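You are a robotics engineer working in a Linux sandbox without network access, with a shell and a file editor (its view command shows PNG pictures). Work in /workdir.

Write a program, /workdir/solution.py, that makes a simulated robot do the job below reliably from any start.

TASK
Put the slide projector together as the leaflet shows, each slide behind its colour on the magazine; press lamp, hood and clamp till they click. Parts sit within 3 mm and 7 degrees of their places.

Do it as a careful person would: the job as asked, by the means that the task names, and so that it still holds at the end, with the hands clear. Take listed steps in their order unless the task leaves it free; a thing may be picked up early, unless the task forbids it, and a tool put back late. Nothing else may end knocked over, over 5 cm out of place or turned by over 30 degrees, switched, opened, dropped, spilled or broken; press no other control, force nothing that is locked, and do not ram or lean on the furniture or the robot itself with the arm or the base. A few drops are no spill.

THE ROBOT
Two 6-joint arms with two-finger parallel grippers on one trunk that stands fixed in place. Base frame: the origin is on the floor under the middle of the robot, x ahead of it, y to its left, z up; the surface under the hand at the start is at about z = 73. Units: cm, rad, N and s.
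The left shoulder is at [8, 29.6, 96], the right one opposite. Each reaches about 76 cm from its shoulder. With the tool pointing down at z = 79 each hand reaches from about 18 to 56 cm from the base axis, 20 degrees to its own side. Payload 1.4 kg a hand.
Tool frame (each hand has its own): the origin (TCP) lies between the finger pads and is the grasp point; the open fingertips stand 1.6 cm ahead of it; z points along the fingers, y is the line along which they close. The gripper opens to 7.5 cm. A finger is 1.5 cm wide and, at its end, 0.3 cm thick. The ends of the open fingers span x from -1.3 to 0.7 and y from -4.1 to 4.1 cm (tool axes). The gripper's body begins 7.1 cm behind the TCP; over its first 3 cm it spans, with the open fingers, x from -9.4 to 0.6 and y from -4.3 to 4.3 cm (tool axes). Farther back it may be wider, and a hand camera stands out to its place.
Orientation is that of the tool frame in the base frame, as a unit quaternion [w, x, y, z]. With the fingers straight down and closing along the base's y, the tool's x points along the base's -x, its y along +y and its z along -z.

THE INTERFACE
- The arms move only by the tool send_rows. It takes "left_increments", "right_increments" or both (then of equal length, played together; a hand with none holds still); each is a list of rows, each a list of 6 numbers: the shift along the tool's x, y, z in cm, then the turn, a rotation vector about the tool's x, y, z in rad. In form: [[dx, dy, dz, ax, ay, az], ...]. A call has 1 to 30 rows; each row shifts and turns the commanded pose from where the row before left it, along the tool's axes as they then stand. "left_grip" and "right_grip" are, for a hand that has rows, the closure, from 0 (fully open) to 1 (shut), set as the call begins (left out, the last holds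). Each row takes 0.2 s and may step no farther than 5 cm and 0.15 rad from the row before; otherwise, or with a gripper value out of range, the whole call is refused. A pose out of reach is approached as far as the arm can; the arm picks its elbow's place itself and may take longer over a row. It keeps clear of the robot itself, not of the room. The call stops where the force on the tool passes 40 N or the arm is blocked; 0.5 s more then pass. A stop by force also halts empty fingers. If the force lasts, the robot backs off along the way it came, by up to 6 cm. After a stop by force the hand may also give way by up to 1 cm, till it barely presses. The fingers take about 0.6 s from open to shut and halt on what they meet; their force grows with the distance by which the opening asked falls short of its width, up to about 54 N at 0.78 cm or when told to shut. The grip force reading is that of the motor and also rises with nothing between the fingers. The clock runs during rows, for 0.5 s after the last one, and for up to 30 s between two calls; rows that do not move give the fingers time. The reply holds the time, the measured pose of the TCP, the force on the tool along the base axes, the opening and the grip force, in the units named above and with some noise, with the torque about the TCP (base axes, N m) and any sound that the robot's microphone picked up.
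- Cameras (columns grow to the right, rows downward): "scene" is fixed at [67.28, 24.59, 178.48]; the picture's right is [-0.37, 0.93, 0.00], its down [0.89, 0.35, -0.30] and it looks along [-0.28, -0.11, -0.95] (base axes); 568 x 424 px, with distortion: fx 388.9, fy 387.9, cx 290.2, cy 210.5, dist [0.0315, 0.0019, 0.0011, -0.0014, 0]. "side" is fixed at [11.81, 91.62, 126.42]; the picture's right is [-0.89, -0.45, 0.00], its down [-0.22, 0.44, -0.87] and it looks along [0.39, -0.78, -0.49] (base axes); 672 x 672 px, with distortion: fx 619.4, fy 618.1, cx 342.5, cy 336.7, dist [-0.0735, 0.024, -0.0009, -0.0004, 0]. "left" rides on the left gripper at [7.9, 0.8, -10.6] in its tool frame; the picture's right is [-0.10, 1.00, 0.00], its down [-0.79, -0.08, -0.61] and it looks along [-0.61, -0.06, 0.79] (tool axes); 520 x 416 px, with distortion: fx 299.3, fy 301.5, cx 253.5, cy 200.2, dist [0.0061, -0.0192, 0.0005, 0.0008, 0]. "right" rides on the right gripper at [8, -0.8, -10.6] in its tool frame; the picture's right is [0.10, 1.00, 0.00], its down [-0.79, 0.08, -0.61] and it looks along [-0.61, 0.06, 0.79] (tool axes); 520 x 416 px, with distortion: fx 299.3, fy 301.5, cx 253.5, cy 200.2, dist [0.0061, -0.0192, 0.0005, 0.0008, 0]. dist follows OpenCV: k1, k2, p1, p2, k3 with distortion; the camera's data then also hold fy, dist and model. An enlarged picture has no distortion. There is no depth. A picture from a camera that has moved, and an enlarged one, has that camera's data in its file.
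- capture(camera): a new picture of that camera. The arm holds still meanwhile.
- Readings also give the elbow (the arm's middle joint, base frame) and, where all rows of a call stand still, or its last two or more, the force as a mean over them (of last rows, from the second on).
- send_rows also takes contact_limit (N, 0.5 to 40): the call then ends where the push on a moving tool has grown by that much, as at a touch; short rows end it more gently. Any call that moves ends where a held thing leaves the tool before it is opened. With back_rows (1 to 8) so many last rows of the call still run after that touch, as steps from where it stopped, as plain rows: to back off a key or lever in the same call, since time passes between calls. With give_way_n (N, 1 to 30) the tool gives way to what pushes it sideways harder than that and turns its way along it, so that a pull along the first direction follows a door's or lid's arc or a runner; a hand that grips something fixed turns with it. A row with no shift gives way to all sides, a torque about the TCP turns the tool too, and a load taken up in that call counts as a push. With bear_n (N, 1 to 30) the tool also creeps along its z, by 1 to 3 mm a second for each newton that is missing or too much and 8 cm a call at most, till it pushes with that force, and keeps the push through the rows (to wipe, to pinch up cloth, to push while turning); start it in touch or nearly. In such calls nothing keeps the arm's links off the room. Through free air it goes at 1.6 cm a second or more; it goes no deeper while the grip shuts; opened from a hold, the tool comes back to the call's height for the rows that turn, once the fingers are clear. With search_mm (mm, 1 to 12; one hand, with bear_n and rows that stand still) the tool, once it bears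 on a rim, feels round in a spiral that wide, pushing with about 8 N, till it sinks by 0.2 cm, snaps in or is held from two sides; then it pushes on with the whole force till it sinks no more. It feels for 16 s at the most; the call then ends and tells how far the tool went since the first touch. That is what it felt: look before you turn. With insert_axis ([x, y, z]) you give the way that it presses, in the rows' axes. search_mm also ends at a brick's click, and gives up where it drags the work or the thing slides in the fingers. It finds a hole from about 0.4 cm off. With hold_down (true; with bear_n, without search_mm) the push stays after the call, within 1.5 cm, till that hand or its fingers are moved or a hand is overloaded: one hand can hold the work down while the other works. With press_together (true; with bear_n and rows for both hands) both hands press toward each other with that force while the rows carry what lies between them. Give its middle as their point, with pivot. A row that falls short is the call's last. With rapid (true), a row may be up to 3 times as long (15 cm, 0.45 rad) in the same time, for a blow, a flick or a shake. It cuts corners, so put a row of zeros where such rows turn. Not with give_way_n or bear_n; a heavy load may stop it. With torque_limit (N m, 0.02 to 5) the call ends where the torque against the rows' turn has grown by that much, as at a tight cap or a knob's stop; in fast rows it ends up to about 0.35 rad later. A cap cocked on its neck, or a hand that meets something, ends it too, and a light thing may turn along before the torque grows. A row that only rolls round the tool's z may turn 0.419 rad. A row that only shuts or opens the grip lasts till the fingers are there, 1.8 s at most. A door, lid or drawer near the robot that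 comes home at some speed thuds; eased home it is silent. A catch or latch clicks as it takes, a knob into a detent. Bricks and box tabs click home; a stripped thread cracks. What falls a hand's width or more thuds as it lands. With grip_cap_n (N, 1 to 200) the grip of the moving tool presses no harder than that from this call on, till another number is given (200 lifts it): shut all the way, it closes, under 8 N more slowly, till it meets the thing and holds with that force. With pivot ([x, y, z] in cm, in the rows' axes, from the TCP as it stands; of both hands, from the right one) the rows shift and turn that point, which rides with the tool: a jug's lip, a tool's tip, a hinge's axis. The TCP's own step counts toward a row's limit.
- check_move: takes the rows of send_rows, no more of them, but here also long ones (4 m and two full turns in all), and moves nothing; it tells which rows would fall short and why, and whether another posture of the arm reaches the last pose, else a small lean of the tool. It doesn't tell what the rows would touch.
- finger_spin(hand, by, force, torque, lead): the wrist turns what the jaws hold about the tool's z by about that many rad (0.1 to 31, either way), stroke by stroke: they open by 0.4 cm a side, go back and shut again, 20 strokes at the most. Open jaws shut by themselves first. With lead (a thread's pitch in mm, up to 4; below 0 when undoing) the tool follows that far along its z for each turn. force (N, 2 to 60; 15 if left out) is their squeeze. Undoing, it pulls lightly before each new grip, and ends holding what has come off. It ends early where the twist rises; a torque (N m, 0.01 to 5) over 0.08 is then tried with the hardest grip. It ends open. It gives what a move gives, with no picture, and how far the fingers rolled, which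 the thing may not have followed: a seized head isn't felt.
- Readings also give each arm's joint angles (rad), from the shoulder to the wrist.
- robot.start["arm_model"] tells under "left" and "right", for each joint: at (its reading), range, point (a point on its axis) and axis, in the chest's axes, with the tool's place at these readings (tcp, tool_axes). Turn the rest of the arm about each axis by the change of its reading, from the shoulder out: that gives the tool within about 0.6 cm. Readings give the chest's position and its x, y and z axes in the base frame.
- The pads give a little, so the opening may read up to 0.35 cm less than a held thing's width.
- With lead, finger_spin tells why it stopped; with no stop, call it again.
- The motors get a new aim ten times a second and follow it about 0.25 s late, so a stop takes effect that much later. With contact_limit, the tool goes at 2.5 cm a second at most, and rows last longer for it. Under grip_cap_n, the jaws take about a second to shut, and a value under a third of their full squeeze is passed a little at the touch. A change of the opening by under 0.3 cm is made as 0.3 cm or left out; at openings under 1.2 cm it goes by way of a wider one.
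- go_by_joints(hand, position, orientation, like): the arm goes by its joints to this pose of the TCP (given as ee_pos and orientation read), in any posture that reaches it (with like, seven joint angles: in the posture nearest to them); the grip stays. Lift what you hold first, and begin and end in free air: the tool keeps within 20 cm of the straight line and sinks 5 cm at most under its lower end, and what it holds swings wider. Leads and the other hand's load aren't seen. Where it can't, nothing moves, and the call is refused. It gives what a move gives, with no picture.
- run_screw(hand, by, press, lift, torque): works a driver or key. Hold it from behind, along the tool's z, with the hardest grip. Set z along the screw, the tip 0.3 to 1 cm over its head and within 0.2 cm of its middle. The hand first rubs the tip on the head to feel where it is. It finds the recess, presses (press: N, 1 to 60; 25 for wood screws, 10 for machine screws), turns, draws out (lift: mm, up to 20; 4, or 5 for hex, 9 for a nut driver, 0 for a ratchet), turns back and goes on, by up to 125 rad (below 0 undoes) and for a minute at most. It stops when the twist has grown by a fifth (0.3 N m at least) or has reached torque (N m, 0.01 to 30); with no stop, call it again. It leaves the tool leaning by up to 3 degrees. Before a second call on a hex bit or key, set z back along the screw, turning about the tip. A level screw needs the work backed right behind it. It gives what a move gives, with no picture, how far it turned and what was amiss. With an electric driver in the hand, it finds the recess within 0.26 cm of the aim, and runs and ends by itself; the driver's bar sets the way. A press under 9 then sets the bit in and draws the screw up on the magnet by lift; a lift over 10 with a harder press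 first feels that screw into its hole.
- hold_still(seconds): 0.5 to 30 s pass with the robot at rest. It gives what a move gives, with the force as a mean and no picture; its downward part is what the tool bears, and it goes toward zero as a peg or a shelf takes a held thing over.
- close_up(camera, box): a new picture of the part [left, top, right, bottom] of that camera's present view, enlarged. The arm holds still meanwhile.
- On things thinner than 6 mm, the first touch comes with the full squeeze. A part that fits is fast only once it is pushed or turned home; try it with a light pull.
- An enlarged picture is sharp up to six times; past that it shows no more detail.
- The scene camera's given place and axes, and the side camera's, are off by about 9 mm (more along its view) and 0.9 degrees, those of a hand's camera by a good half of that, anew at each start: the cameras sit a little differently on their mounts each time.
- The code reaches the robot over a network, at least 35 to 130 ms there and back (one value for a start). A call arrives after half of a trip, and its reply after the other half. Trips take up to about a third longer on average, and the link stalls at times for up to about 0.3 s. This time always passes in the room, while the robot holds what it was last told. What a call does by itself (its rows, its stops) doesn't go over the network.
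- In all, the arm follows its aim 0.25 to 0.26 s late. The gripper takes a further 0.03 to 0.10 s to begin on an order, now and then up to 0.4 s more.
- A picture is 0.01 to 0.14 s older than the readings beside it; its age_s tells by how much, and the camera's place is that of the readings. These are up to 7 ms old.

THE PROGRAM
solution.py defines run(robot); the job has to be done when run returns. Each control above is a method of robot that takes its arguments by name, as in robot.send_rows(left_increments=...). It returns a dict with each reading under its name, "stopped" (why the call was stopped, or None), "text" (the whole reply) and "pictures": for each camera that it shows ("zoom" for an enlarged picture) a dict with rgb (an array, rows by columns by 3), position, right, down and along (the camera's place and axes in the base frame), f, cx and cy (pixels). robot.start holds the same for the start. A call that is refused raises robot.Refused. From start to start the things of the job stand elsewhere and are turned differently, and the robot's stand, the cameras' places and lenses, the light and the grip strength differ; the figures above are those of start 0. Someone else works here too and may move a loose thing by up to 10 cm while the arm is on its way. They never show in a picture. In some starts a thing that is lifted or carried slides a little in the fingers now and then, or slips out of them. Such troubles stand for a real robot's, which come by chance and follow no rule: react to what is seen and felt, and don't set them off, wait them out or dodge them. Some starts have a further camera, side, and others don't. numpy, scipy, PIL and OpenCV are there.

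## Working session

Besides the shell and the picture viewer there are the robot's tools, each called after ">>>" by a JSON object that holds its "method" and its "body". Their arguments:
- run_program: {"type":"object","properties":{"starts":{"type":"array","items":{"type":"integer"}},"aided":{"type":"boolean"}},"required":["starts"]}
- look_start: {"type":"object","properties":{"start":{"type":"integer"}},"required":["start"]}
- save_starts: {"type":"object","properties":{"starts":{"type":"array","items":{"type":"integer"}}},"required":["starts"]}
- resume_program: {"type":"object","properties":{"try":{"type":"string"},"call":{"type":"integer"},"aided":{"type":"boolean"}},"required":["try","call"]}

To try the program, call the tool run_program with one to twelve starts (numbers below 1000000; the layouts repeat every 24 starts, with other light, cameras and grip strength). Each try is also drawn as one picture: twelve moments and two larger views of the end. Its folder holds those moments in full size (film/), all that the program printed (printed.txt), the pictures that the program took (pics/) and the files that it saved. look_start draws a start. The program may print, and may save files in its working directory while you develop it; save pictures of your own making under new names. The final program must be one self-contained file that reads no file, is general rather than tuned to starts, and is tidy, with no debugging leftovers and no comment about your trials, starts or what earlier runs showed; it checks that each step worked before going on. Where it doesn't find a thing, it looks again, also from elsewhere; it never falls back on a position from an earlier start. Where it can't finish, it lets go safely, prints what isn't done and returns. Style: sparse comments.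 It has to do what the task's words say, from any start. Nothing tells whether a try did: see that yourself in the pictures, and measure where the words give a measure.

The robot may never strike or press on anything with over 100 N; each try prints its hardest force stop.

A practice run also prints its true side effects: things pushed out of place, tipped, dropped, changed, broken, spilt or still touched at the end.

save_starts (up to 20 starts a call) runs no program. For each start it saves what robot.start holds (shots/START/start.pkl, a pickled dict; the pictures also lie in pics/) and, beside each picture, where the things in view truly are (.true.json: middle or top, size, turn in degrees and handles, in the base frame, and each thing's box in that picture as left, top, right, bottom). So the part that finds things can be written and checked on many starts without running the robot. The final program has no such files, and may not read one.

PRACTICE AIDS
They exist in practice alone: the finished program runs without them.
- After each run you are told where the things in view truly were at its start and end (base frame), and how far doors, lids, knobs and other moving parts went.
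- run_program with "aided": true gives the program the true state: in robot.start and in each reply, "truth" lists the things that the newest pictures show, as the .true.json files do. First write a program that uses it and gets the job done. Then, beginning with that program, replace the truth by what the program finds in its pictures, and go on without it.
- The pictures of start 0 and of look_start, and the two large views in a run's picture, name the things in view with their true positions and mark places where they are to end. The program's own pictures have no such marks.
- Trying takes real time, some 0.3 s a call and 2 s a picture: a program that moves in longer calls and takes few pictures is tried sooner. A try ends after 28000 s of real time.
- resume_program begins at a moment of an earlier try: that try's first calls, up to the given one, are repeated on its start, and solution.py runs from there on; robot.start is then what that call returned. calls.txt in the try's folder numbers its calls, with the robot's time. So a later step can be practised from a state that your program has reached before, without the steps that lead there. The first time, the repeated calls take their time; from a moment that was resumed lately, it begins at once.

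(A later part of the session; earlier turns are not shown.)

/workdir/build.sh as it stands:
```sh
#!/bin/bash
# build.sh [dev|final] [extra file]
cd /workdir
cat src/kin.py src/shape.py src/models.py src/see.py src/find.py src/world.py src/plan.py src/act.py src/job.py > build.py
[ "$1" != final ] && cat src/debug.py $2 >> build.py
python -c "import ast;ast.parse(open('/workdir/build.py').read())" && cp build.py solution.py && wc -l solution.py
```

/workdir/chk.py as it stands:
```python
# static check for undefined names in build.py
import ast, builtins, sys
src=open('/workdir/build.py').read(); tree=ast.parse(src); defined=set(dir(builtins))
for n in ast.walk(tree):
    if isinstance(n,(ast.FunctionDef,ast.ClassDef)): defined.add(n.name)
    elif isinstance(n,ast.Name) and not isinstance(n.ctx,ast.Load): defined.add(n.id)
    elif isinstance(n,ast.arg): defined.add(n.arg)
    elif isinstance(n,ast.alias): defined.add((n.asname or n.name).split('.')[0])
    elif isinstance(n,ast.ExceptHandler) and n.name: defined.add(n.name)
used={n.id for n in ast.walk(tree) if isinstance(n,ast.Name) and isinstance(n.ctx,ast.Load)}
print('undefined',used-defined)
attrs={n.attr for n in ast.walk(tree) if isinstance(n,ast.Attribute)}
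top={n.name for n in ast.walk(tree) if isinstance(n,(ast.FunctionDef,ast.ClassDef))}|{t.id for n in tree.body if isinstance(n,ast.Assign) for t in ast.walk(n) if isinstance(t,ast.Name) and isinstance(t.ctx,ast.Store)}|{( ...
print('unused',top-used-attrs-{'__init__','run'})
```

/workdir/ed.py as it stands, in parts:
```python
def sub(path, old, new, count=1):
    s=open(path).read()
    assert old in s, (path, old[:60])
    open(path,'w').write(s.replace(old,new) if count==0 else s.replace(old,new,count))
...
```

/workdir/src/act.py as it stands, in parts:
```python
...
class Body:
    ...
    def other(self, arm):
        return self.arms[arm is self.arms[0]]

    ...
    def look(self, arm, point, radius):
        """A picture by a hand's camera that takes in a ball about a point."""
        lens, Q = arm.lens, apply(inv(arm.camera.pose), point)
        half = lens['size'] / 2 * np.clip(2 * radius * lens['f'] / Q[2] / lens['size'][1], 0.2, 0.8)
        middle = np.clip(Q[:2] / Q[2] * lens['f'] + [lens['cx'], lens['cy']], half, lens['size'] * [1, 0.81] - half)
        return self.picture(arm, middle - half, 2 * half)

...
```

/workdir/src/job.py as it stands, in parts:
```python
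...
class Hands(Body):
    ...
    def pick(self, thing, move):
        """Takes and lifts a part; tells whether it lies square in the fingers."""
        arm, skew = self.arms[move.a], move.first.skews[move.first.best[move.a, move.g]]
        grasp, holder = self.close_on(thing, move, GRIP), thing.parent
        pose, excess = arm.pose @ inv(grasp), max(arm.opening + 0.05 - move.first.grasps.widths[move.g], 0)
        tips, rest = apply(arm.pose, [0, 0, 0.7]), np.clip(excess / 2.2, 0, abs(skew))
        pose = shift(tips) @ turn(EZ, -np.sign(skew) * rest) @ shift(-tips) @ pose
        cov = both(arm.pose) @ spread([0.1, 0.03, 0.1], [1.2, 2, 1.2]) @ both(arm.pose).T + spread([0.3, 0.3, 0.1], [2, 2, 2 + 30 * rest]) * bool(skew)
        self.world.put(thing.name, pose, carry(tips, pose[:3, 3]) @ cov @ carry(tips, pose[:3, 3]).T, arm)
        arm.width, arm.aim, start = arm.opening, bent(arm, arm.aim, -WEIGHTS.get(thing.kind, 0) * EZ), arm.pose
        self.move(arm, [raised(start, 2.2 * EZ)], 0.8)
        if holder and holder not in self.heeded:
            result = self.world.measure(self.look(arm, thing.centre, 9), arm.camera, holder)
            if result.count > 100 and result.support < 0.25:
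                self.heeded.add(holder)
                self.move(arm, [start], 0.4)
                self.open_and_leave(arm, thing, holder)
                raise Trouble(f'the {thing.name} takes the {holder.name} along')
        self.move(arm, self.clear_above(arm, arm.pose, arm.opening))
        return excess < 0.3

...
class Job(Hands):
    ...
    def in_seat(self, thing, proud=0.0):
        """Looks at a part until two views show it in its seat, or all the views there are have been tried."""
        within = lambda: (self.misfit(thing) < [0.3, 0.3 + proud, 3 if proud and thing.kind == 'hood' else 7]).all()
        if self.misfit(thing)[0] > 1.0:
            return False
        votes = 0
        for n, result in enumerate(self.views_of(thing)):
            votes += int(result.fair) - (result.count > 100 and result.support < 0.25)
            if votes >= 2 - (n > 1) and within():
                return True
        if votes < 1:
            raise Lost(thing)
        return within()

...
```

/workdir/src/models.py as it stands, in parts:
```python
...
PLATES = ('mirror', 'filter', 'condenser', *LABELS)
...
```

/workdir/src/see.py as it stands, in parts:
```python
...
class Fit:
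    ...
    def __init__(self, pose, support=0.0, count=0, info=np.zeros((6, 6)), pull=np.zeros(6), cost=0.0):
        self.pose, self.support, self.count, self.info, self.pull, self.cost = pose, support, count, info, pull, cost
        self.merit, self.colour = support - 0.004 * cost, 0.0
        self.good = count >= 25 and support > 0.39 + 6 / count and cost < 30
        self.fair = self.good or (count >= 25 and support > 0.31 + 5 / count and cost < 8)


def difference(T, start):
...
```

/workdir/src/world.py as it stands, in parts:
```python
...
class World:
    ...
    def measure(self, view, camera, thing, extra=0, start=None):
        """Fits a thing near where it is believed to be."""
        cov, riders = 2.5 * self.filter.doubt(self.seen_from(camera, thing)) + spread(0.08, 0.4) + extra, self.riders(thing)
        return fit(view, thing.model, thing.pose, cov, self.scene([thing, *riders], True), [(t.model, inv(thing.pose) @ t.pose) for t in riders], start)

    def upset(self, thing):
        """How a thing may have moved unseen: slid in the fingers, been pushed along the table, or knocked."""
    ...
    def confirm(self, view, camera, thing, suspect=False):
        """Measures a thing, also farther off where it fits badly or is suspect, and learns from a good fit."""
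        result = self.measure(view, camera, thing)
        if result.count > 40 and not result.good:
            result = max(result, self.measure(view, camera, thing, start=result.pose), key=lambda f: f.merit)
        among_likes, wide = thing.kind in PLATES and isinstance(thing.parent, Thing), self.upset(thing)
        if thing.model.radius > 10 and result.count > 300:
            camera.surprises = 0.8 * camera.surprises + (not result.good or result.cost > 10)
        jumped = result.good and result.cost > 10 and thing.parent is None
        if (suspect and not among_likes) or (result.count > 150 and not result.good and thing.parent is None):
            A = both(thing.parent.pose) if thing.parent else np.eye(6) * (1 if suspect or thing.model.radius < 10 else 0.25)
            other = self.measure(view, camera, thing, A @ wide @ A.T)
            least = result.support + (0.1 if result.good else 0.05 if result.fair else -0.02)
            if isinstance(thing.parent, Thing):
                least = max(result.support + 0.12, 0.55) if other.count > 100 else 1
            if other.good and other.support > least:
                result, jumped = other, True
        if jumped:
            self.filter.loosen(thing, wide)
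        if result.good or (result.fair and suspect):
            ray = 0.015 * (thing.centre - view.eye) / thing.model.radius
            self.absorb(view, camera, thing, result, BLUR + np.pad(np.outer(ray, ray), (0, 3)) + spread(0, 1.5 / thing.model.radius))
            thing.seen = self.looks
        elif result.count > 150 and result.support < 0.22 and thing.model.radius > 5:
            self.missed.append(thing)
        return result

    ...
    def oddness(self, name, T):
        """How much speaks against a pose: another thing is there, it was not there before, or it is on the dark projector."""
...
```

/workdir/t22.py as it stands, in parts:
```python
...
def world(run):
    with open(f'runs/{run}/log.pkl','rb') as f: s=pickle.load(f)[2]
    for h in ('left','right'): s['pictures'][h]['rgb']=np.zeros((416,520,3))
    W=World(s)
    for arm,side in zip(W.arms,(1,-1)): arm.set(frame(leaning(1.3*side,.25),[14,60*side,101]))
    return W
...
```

```bash
cd /workdir && cat runs/036_start118/trace.txt | grep -v "^    #" | sed 's/ projector.*\*/ */' | cut -c1-130 | head -70
```

```text
 == condenser 1 (call 0, t=0)
    @1 l   *condenser 0.46/156/c3 d=0.19,2.0
    @2 r   *condenser!! 0.18/178/c2 d=0.00,0.0
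    @4 l   *condenser!! 0.12/181/c1 d=0.00,0.0
    @6 l   *condenser!! 0.22/174/c9 d=0.00,0.0
    @8 l   *condenser!! 0.41/225/c26 d=0.00,0.0
    @9 top   *condenser!! 0.36/65/c1 d=0.00,0.0
the condenser 1 is not where it was
  stock @21
  *slide tra 0.72/535/c0 d=0.01,0.0
  *optics tr 0.73/496/c0 d=0.00,0.0
  *projector 0.56/900/c0 d=0.01,0.0
found condenser 1[51.9  4.2 76.6] missing []
  in_seat False [ 3.82 -2.66 89.01] [-1.44  2.6   3.64]
  plan stroke L [-1.5 -2.6  0. ] F=5.5 tilt 20 cost=1.98 26.8s
  approach (call 21)
  plan stroke L [-1.5 -2.6  0. ] F=5.5 tilt 20 cost=1.98 28.1s
    @23 l   *condenser? 0.38/155/c6 d=0.69,7.9
    @25 l   *condenser 0.44/130/c8 d=0.35,3.0
  plan stroke L [-0.52 -2.95  0.  ] F=5.5 tilt 20 cost=2.79 21.9s
shove condenser 1 F=5.5 [51.8  4.4 76.3] to [51.3  1.5 76.3] by -6
  stock @41
  *slide tra 0.73/540/c0 d=0.01,0.0
  *optics tr 0.74/499/c0 d=0.00,0.0
  *projector 0.56/900/c0 d=0.00,0.0
found condenser 1[51.9  4.2 76.7] missing []
  in_seat False [ 3.82 -2.56 89.49] [-1.45  2.58  3.74]
  plan stroke L [-0.18 -4.28  0.  ] F=0.0 tilt 20 cost=1.53 26.3s
  approach (call 41)
  plan stroke L [-0.18 -4.28  0.  ] F=0.0 tilt 20 cost=1.53 26.2s
    @43 l   *condenser? 0.38/110/c6 d=0.91,8.2
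    @45 l   *condenser!! 0.00/0/c0 d=0.00,0.0
the condenser 1 is not where it was
  stock @55
  *slide tra 0.72/539/c0 d=0.01,0.0
  *optics tr 0.73/497/c0 d=0.00,0.0
  *projector 0.54/900/c0 d=0.00,0.0
found condenser 1[54.2 -4.9 77.9] missing []
  in_seat False [12.78 -1.38 40.02] [7.76 4.7  4.92]
  plan_pick R g=1540 w=5.00 cost=6.62 skew=0 tilts 26>15 via [ 61.  -12.   75.5] up [0. 0. 1.] 2.2s
  approach (call 55)
  plan_pick R g=1540 w=5.00 cost=6.62 skew=0 tilts 26>15 via [ 61.  -12.   75.5] up [0. 0. 1.] 2.3s
    @57 r   *condenser? 0.45/89/c6 d=0.64,8.4
    @59 r   *condenser!! 0.15/109/c3 d=0.00,0.0
the condenser 1 is not where it was
  stock @70
  *slide tra 0.72/537/c0 d=0.00,0.0
  *optics tr 0.74/495/c0 d=0.00,0.0
  *projector 0.55/900/c0 d=0.00,0.0
found condenser 1[51.3  4.2 78. ] missing []
  in_seat False [ 4.06 -1.32 97.13] [-1.43  2.07  4.98]
  plan stroke L [-5.    8.66  0.  ] F=5.5 tilt 10 cost=0.78 11.4s
  approach (call 70)
  plan stroke L [-5.    8.66  0.  ] F=5.5 tilt 10 cost=0.78 11.7s
    @72 l   *condenser!! 0.17/198/c2 d=0.00,0.0
    @74 l   *condenser!! 0.26/204/c1 d=0.00,0.0
the condenser 1 is not where it was
  stock @85
  *slide tra 0.72/542/c0 d=0.00,0.0
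  *optics tr 0.73/496/c0 d=0.00,0.0
  *projector 0.54/900/c0 d=0.00,0.0
found missing ['condenser 1']
  search (call 85)
    @87 l   projector 0.52/900/c1 d=0.23,0.2;   slide tra 0.71/130/c0 d=0.02,0.0;   magazine 0.60/130/c0 d=0.02,0.0;   optics tr 0
    @89 l   projector 0.50/900/c0 d=0.07,0.1;   optics tr 0.60/114/c0 d=0.03,0.1;   slide tra 0.70/72/c0 d=0.03,0.0;   lens 0.64/7
    @91 l   projector 0.49/900/c1 d=0.20,0.2;   slide tra 0.61/278/c0 d=0.04,0.1;   magazine 0.54/282/c0 d=0.01,0.0;   lens 0.51/6
    @93 l   projector 0.57/900/c0 d=0.08,0.1;   slide tra 0.64/156/c0 d=0.01,0.0;   lens 0.71/57/c0 d=0.01,0.0;
    @95 l   projector 0.49/900/c1 d=0.23,0.3;   optics tr 0.62/499/c1 d=0.07,0.1;   hood 0.57/70/c1 d=0.03,0.0;
    @97 l   projector 0.58/745/c0 d=0.19,0.2;   slide tra 0.63/67/c0 d=0.05,0.1;
  in_seat False [12.15 -1.26 89.53] [-2.09 -7.8   5.04]
```

```bash
cd /workdir && export OMP_NUM_THREADS=1 OPENBLAS_NUM_THREADS=1 && cat > p.py <<'EOF'
from ed import *
W='src/world.py'
sub(W,"among_likes, wide = thing.kind in PLATES and isinstance(thing.parent, Thing), self.upset(thing)","among_likes, wide = thing.kind in PLATES and isinstance(thing.parent, Thing) and not result.false, self.upset(thing)")
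sub(W,"least = max(result.support + 0.12, 0.55) if other.count > 100 else 1","least = max(result.support + 0.12, 0.55 - 0.12 * result.false) if other.count > 100 and self.oddness(thing.name, other.pose) < 1 else 1")
sub('src/see.py',"        self.fair = self.good or (count >= 25 and support > 0.31 + 5 / count and cost < 8)\n","        self.fair = self.good or (count >= 25 and support > 0.31 + 5 / count and cost < 8)\n        self.false = count > 100 and support < 0.25\n")
sub('src/job.py',"votes += int(result.fair) - (result.count > 100 and result.support < 0.25)","votes += int(result.fair) - int(result.false)")
sub('src/job.py',"""            result = self.world.measure(self.look(arm, thing.centre, 9), arm.camera, holder)
            if result.count > 100 and result.support < 0.25:
""","""            if self.world.measure(self.look(arm, thing.centre, 9), arm.camera, holder).false:
""")
EOF
python p.py; awk '/== condenser 1/,/== condenser 2/' runs/030_start118/trace.txt | grep -v "^    #" | sed 's/ projector.*\*/ */' | cut -c1-110 | tail -64;  python resume.py 030_start118 205
```

```text
 == condenser 1 (call 137, t=287.1)
  in_seat False [37.47 -5.47 86.5 ] [-41.56  12.23   0.83]
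  plan_pick L g=1213 w=5.00 cost=2.48 skew=0 tilts 42>45  0.3s
  approach (call 137)
  plan_pick L g=1213 w=5.00 cost=2.48 skew=0 tilts 42>45  0.2s
    @140 l   optics tr 0.86/179/c0 d=0.13,0.1;  *condenser 0.56/244/c2 d=0.08,0.1
  plan_pick L g=1213 w=5.00 cost=1.98 skew=0 tilts 42>45  0.2s
  close_on (call 140)
    @143 l   optics tr 0.83/360/c0 d=0.08,0.1;   hood? 0.46/64/c1 d=0.00,0.0;  *condenser 0.44/207/c1 d=0.04,0
    @148 l   optics tr 0.86/187/c0 d=0.08,0.1;   hood 0.67/97/c1 d=0.06,0.1;  *condenser 0.56/165/c0 d=0.05,0.
  plan_place L g=0 w=4.92 cost=0.94 skew=0 tilts 0>45  0.2s
  set_in (call 148)
  post_witness (call 149)
    @150 l   *condenser 0.55/115/c3 d=0.51,5.7
    @151 r   *condenser 0.53/237/c1 d=0.18,4.2
    @154 l   *condenser 0.59/102/c1 d=0.05,1.2
    @155 r   *condenser 0.55/187/c2 d=0.12,0.7
    feel left [ 0.37 -0.21  1.16]
    bear [ 0.3  -0.1  -0.14] [ 0.  -1.7 -0.3]
    feel left [ 0.38 -0.32  1.58]
    bear [ 0.34 -0.19 -0.06] [-0.1 -1.8 -0.5]
    @161 l   *condenser 0.52/135/c1 d=0.02,0.4
    @162 r   *condenser 0.51/189/c2 d=0.05,0.6
    feel left [ 0.46 -0.11  1.24]
    bear [ 0.33 -0.02 -0.19] [-0.  -1.4 -0.1]
    feel left [ 0.46 -0.44  1.57]
    bear [ 0.37 -0.15 -0.1 ] [-0.2 -1.8 -0.4]
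    @171 l   *condenser 0.50/137/c0 d=0.01,0.2
    @172 r   *condenser 0.52/196/c1 d=0.05,0.3
    feel left [ 0.48 -0.18  1.19]
    bear [ 0.4  -0.08 -0.1 ] [ 0.2 -1.6 -0.4]
    feel left [ 0.46 -0.31  1.56]
    bear [ 0.42 -0.09 -0.09] [ 0.  -1.7 -0.3]
    @178 l   *condenser 0.49/137/c0 d=0.01,0.2
    @179 r   *condenser 0.49/197/c1 d=0.02,0.3
    feel left [ 0.44 -0.32  1.17]
    bear [ 0.34 -0.2  -0.07] [-0.  -1.9 -0.2]
    feel left [ 0.57 -0.24  1.54]
    bear [ 0.37 -0.09 -0.08] [ 0.2 -1.6 -0.3]
    @187 l   *condenser 0.52/136/c0 d=0.01,0.2
    @188 r   *condenser 0.50/194/c1 d=0.03,0.2
    feel left [ 0.38 -0.28  1.18]
    bear [ 0.28 -0.13 -0.15] [-0.1 -1.4 -0.3]
    feel left [ 0.51 -0.32  1.57]
    bear [ 0.32 -0.09 -0.09] [-0.3 -1.6 -0.3]
    @195 l   *condenser 0.47/115/c0 d=0.01,0.1
    @196 r   *condenser 0.50/204/c1 d=0.02,0.2
    feel left [ 0.36 -0.23  1.17]
    bear [ 0.3  -0.14 -0.11] [ 0.1 -1.5 -0.4]
    feel left [ 0.21 -0.31  0.73]
    bear [-0.14 -0.35 -1.34] [ 1.3 -0.1 -0. ]
  open_and_leave (call 201)
    @206 l   *condenser 0.43/159/c4 d=0.19,2.3
    @207 r   *condenser!! 0.19/179/c2 d=0.00,0.0
    @209 l   *condenser!! 0.13/173/c2 d=0.00,0.0
  in_seat True [0.15 0.03 2.18] [-4.86  4.04  6.33]
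 == condenser 2 (call 209, t=479.0)
2710 solution.py
```

>>> {"method": "resume_program", "body": {"try": "030_start118", "call": 205}}

```text
start 118: the program ran to its end; ended at 544 s after 39 calls; force stops 0; side effects: none; picture: runs/037_start118/film.png
truly, at the start (base frame, cm): slide projector middle [62.5, 2.4, 77.8], turned -97.0 degrees; lamp mirror middle [49.0, 37.5, 76.3], turned -90.0 degrees; condenser middle [48.6, 43.6, 73.7], turned 6.0 degrees; heat filter middle [49.0, 22.5, 76.3], turned -90.0 degrees; condenser middle [61.1, 43.8, 73.8], turned 90.0 degrees; projection lens middle [77.8, -7.6, 75.2], turned 159.0 degrees; slide magazine middle [59.0, -28.3, 75.1], turned -90.0 degrees; green slide middle [49.0, -28.0, 76.3], turned -90.0 degrees; red slide middle [49.0, -19.0, 76.3], turned -90.0 degrees; white slide middle [49.0, -37.0, 76.3], turned -90.0 degrees; blue slide middle [49.0, -31.0, 76.3], turned -90.0 degrees; yellow slide middle [49.0, -25.0, 76.3], turned -90.0 degrees; purple slide middle [49.0, -34.0, 76.3], turned -90.0 degrees; orange slide middle [49.0, -22.0, 76.3], turned -90.0 degrees; projector lamp middle [51.6, 25.5, 74.9], turned 91.0 degrees; lamp hood middle [74.2, 30.6, 78.1], turned 42.0 degrees
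truly, at the end (base frame, cm): slide projector middle [49.5, 2.1, 77.8], turned -89.0 degrees; lamp mirror middle [53.3, 13.2, 79.3], turned -89.0 degrees; condenser middle [48.6, 43.6, 73.7], turned 6.0 degrees; heat filter middle [49.0, 22.5, 76.3], turned -90.0 degrees; condenser middle [53.5, 7.2, 79.3], turned 91.0 degrees; projection lens middle [77.8, -7.6, 75.2], turned 159.0 degrees; slide magazine middle [59.0, -28.3, 75.1], turned -90.0 degrees; green slide middle [49.0, -28.0, 76.3], turned -90.0 degrees; red slide middle [49.0, -19.0, 76.3], turned -90.0 degrees; white slide middle [49.0, -37.0, 76.3], turned -90.0 degrees; blue slide middle [49.0, -31.0, 76.3], turned -90.0 degrees; yellow slide middle [49.0, -25.0, 76.3], turned -90.0 degrees; purple slide middle [49.0, -34.0, 76.3], turned -90.0 degrees; orange slide middle [49.0, -22.0, 76.3], turned -90.0 degrees; projector lamp middle [53.4, 10.3, 79.0], turned -144.0 degrees; lamp hood middle [74.2, 30.6, 78.1], turned 42.0 degrees
Not done: condenser 2, filter, hood, lens, clamp, magazine, red, orange, yellow, green, blue, purple, white
cpu 7 calls 39
```

```bash
cd /workdir && export OMP_NUM_THREADS=1 OPENBLAS_NUM_THREADS=1 && cat runs/037_start118/trace.txt | grep -v "^    #" | sed 's/ projector.*\*/ */' | cut -c1-130 | head -40; python resume.py 030_start118 147
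```

```text
 == condenser 1 (call 0, t=0)
    @1 l   *condenser 0.45/158/c4 d=0.19,2.0
    @2 r   *condenser!! 0.18/179/c2 d=0.00,0.0
    @4 l   *condenser 0.57/178/c8 d=1.48,2.5
    @6 l   *condenser 0.56/194/c2 d=0.25,0.3
    @8 r   *condenser 0.60/200/c4 d=0.04,0.5
    @9 top   *condenser!! 0.00/0/c0 d=0.00,0.0
  in_seat False [ 1.28 -0.85  0.33] [-3.79  3.59  5.45]
  plan_pick L g=115 w=0.78 cost=0.26 skew=0 tilts 15>15  0.4s
  approach (call 9)
  plan_pick L g=115 w=0.78 cost=0.26 skew=0 tilts 15>15  0.2s
    @11 l   *condenser 0.61/109/c1 d=0.01,0.2
  plan_pick L g=115 w=0.78 cost=-0.24 skew=0 tilts 15>15  0.2s
  close_on (call 11)
    @13 l   *condenser 0.62/118/c0 d=0.01,0.1
    @20 l   *condenser 0.68/81/c0 d=0.02,0.6
  plan_place L g=0 w=0.72 cost=0.03 skew=0 tilts 0>16  0.2s
  set_in (call 20)
  post_witness (call 21)
    @23 l   *condenser 0.64/79/c0 d=0.03,0.1
    @24 r   *condenser 0.63/234/c5 d=0.06,0.4
    @27 l   *condenser 0.64/83/c0 d=0.00,0.1
    @28 r   *condenser 0.61/220/c4 d=0.04,0.2
    feel left [ 0.03 -0.02  0.04]
    feel left [0.   0.04 0.45]
  open_and_leave (call 31)
    @36 l   *condenser 0.65/108/c0 d=0.04,0.5
    @37 r   *condenser 0.57/205/c2 d=0.07,0.4
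  in_seat True [ 0.05 -0.04  0.48] [-5.03  4.05  6.26]
  finish (call 37)
Not done: condenser 2, filter, hood, lens, clamp, magazine, red, orange, yellow, green, blue, purple, white
cpu 7 calls 39
2710 solution.py
```

>>> {"method": "resume_program", "body": {"try": "030_start118", "call": 147}}

```text
start 118: the program ran to its end; ended at 352 s after 19 calls; force stops 0; side effects: none; picture: runs/038_start118/film.png
truly, at the start (base frame, cm): slide projector middle [62.5, 2.4, 77.8], turned -97.0 degrees; lamp mirror middle [49.0, 37.5, 76.3], turned -90.0 degrees; condenser middle [48.6, 43.6, 73.7], turned 6.0 degrees; heat filter middle [49.0, 22.5, 76.3], turned -90.0 degrees; condenser middle [61.1, 43.8, 73.8], turned 90.0 degrees; projection lens middle [77.8, -7.6, 75.2], turned 159.0 degrees; slide magazine middle [59.0, -28.3, 75.1], turned -90.0 degrees; green slide middle [49.0, -28.0, 76.3], turned -90.0 degrees; red slide middle [49.0, -19.0, 76.3], turned -90.0 degrees; white slide middle [49.0, -37.0, 76.3], turned -90.0 degrees; blue slide middle [49.0, -31.0, 76.3], turned -90.0 degrees; yellow slide middle [49.0, -25.0, 76.3], turned -90.0 degrees; purple slide middle [49.0, -34.0, 76.3], turned -90.0 degrees; orange slide middle [49.0, -22.0, 76.3], turned -90.0 degrees; projector lamp middle [51.6, 25.5, 74.9], turned 91.0 degrees; lamp hood middle [74.2, 30.6, 78.1], turned 42.0 degrees
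truly, at the end (base frame, cm): slide projector middle [49.5, 2.1, 77.8], turned -89.0 degrees; lamp mirror middle [53.4, 13.2, 79.3], turned -89.0 degrees; condenser middle [48.6, 43.6, 73.7], turned 6.0 degrees; heat filter middle [49.0, 22.5, 76.3], turned -90.0 degrees; condenser middle [53.4, 7.1, 79.3], turned 91.0 degrees; projection lens middle [77.8, -7.6, 75.2], turned 159.0 degrees; slide magazine middle [59.0, -28.3, 75.1], turned -90.0 degrees; green slide middle [49.0, -28.0, 76.3], turned -90.0 degrees; red slide middle [49.0, -19.0, 76.3], turned -90.0 degrees; white slide middle [49.0, -37.0, 76.3], turned -90.0 degrees; blue slide middle [49.0, -31.0, 76.3], turned -90.0 degrees; yellow slide middle [49.0, -25.0, 76.3], turned -90.0 degrees; purple slide middle [49.0, -34.0, 76.3], turned -90.0 degrees; orange slide middle [49.0, -22.0, 76.3], turned -90.0 degrees; projector lamp middle [53.4, 10.3, 79.0], turned -144.0 degrees; lamp hood middle [74.2, 30.6, 78.1], turned 42.0 degrees
Not done: condenser 2, filter, hood, lens, clamp, magazine, red, orange, yellow, green, blue, purple, white
cpu 4 calls 19
```

```bash
cd /workdir && cat runs/038_start118/trace.txt | grep -v "^    #" | sed 's/ projector.*\*/ */' | cut -c1-130 | head -40
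```

```text
 == condenser 1 (call 0, t=0)
    @1 l   optics tr 0.86/187/c0 d=0.11,0.1;   hood 0.67/97/c1 d=0.05,0.1;  *condenser 0.56/162/c0 d=0.05,0.5
  plan_place L g=0 w=4.92 cost=0.88 skew=0 tilts 0>45  1.4s
  set_in (call 1)
  post_witness (call 2)
    @4 l   *condenser 0.56/162/c5 d=0.40,8.6
    @5 r   *condenser 0.57/226/c4 d=0.39,8.4
    @8 l   *condenser 0.49/140/c2 d=0.08,0.4
    @9 r   *condenser 0.55/227/c1 d=0.04,0.2
    feel left [ 0.01  0.1  -0.07]
    feel left [ 0.04 -0.03  0.51]
  open_and_leave (call 11)
    @16 l   *condenser 0.53/138/c1 d=0.05,1.4
    @17 r   *condenser 0.56/186/c2 d=0.08,0.9
  in_seat True [ 0.02 -0.03  0.61] [-4.99  4.01  6.27]
  finish (call 17)
Not done: condenser 2, filter, hood, lens, clamp, magazine, red, orange, yellow, green, blue, purple, white
cpu 4 calls 19
```

```bash
cd /workdir && export OMP_NUM_THREADS=1 OPENBLAS_NUM_THREADS=1 && ./build.sh dev && python chk.py; df -h /workdir | tail -1
```

```text
2688 solution.py
undefined set()
unused {'__getattr__', '__getitem__'}
/dev/vda        252G  4.7G   77G   6% /
```

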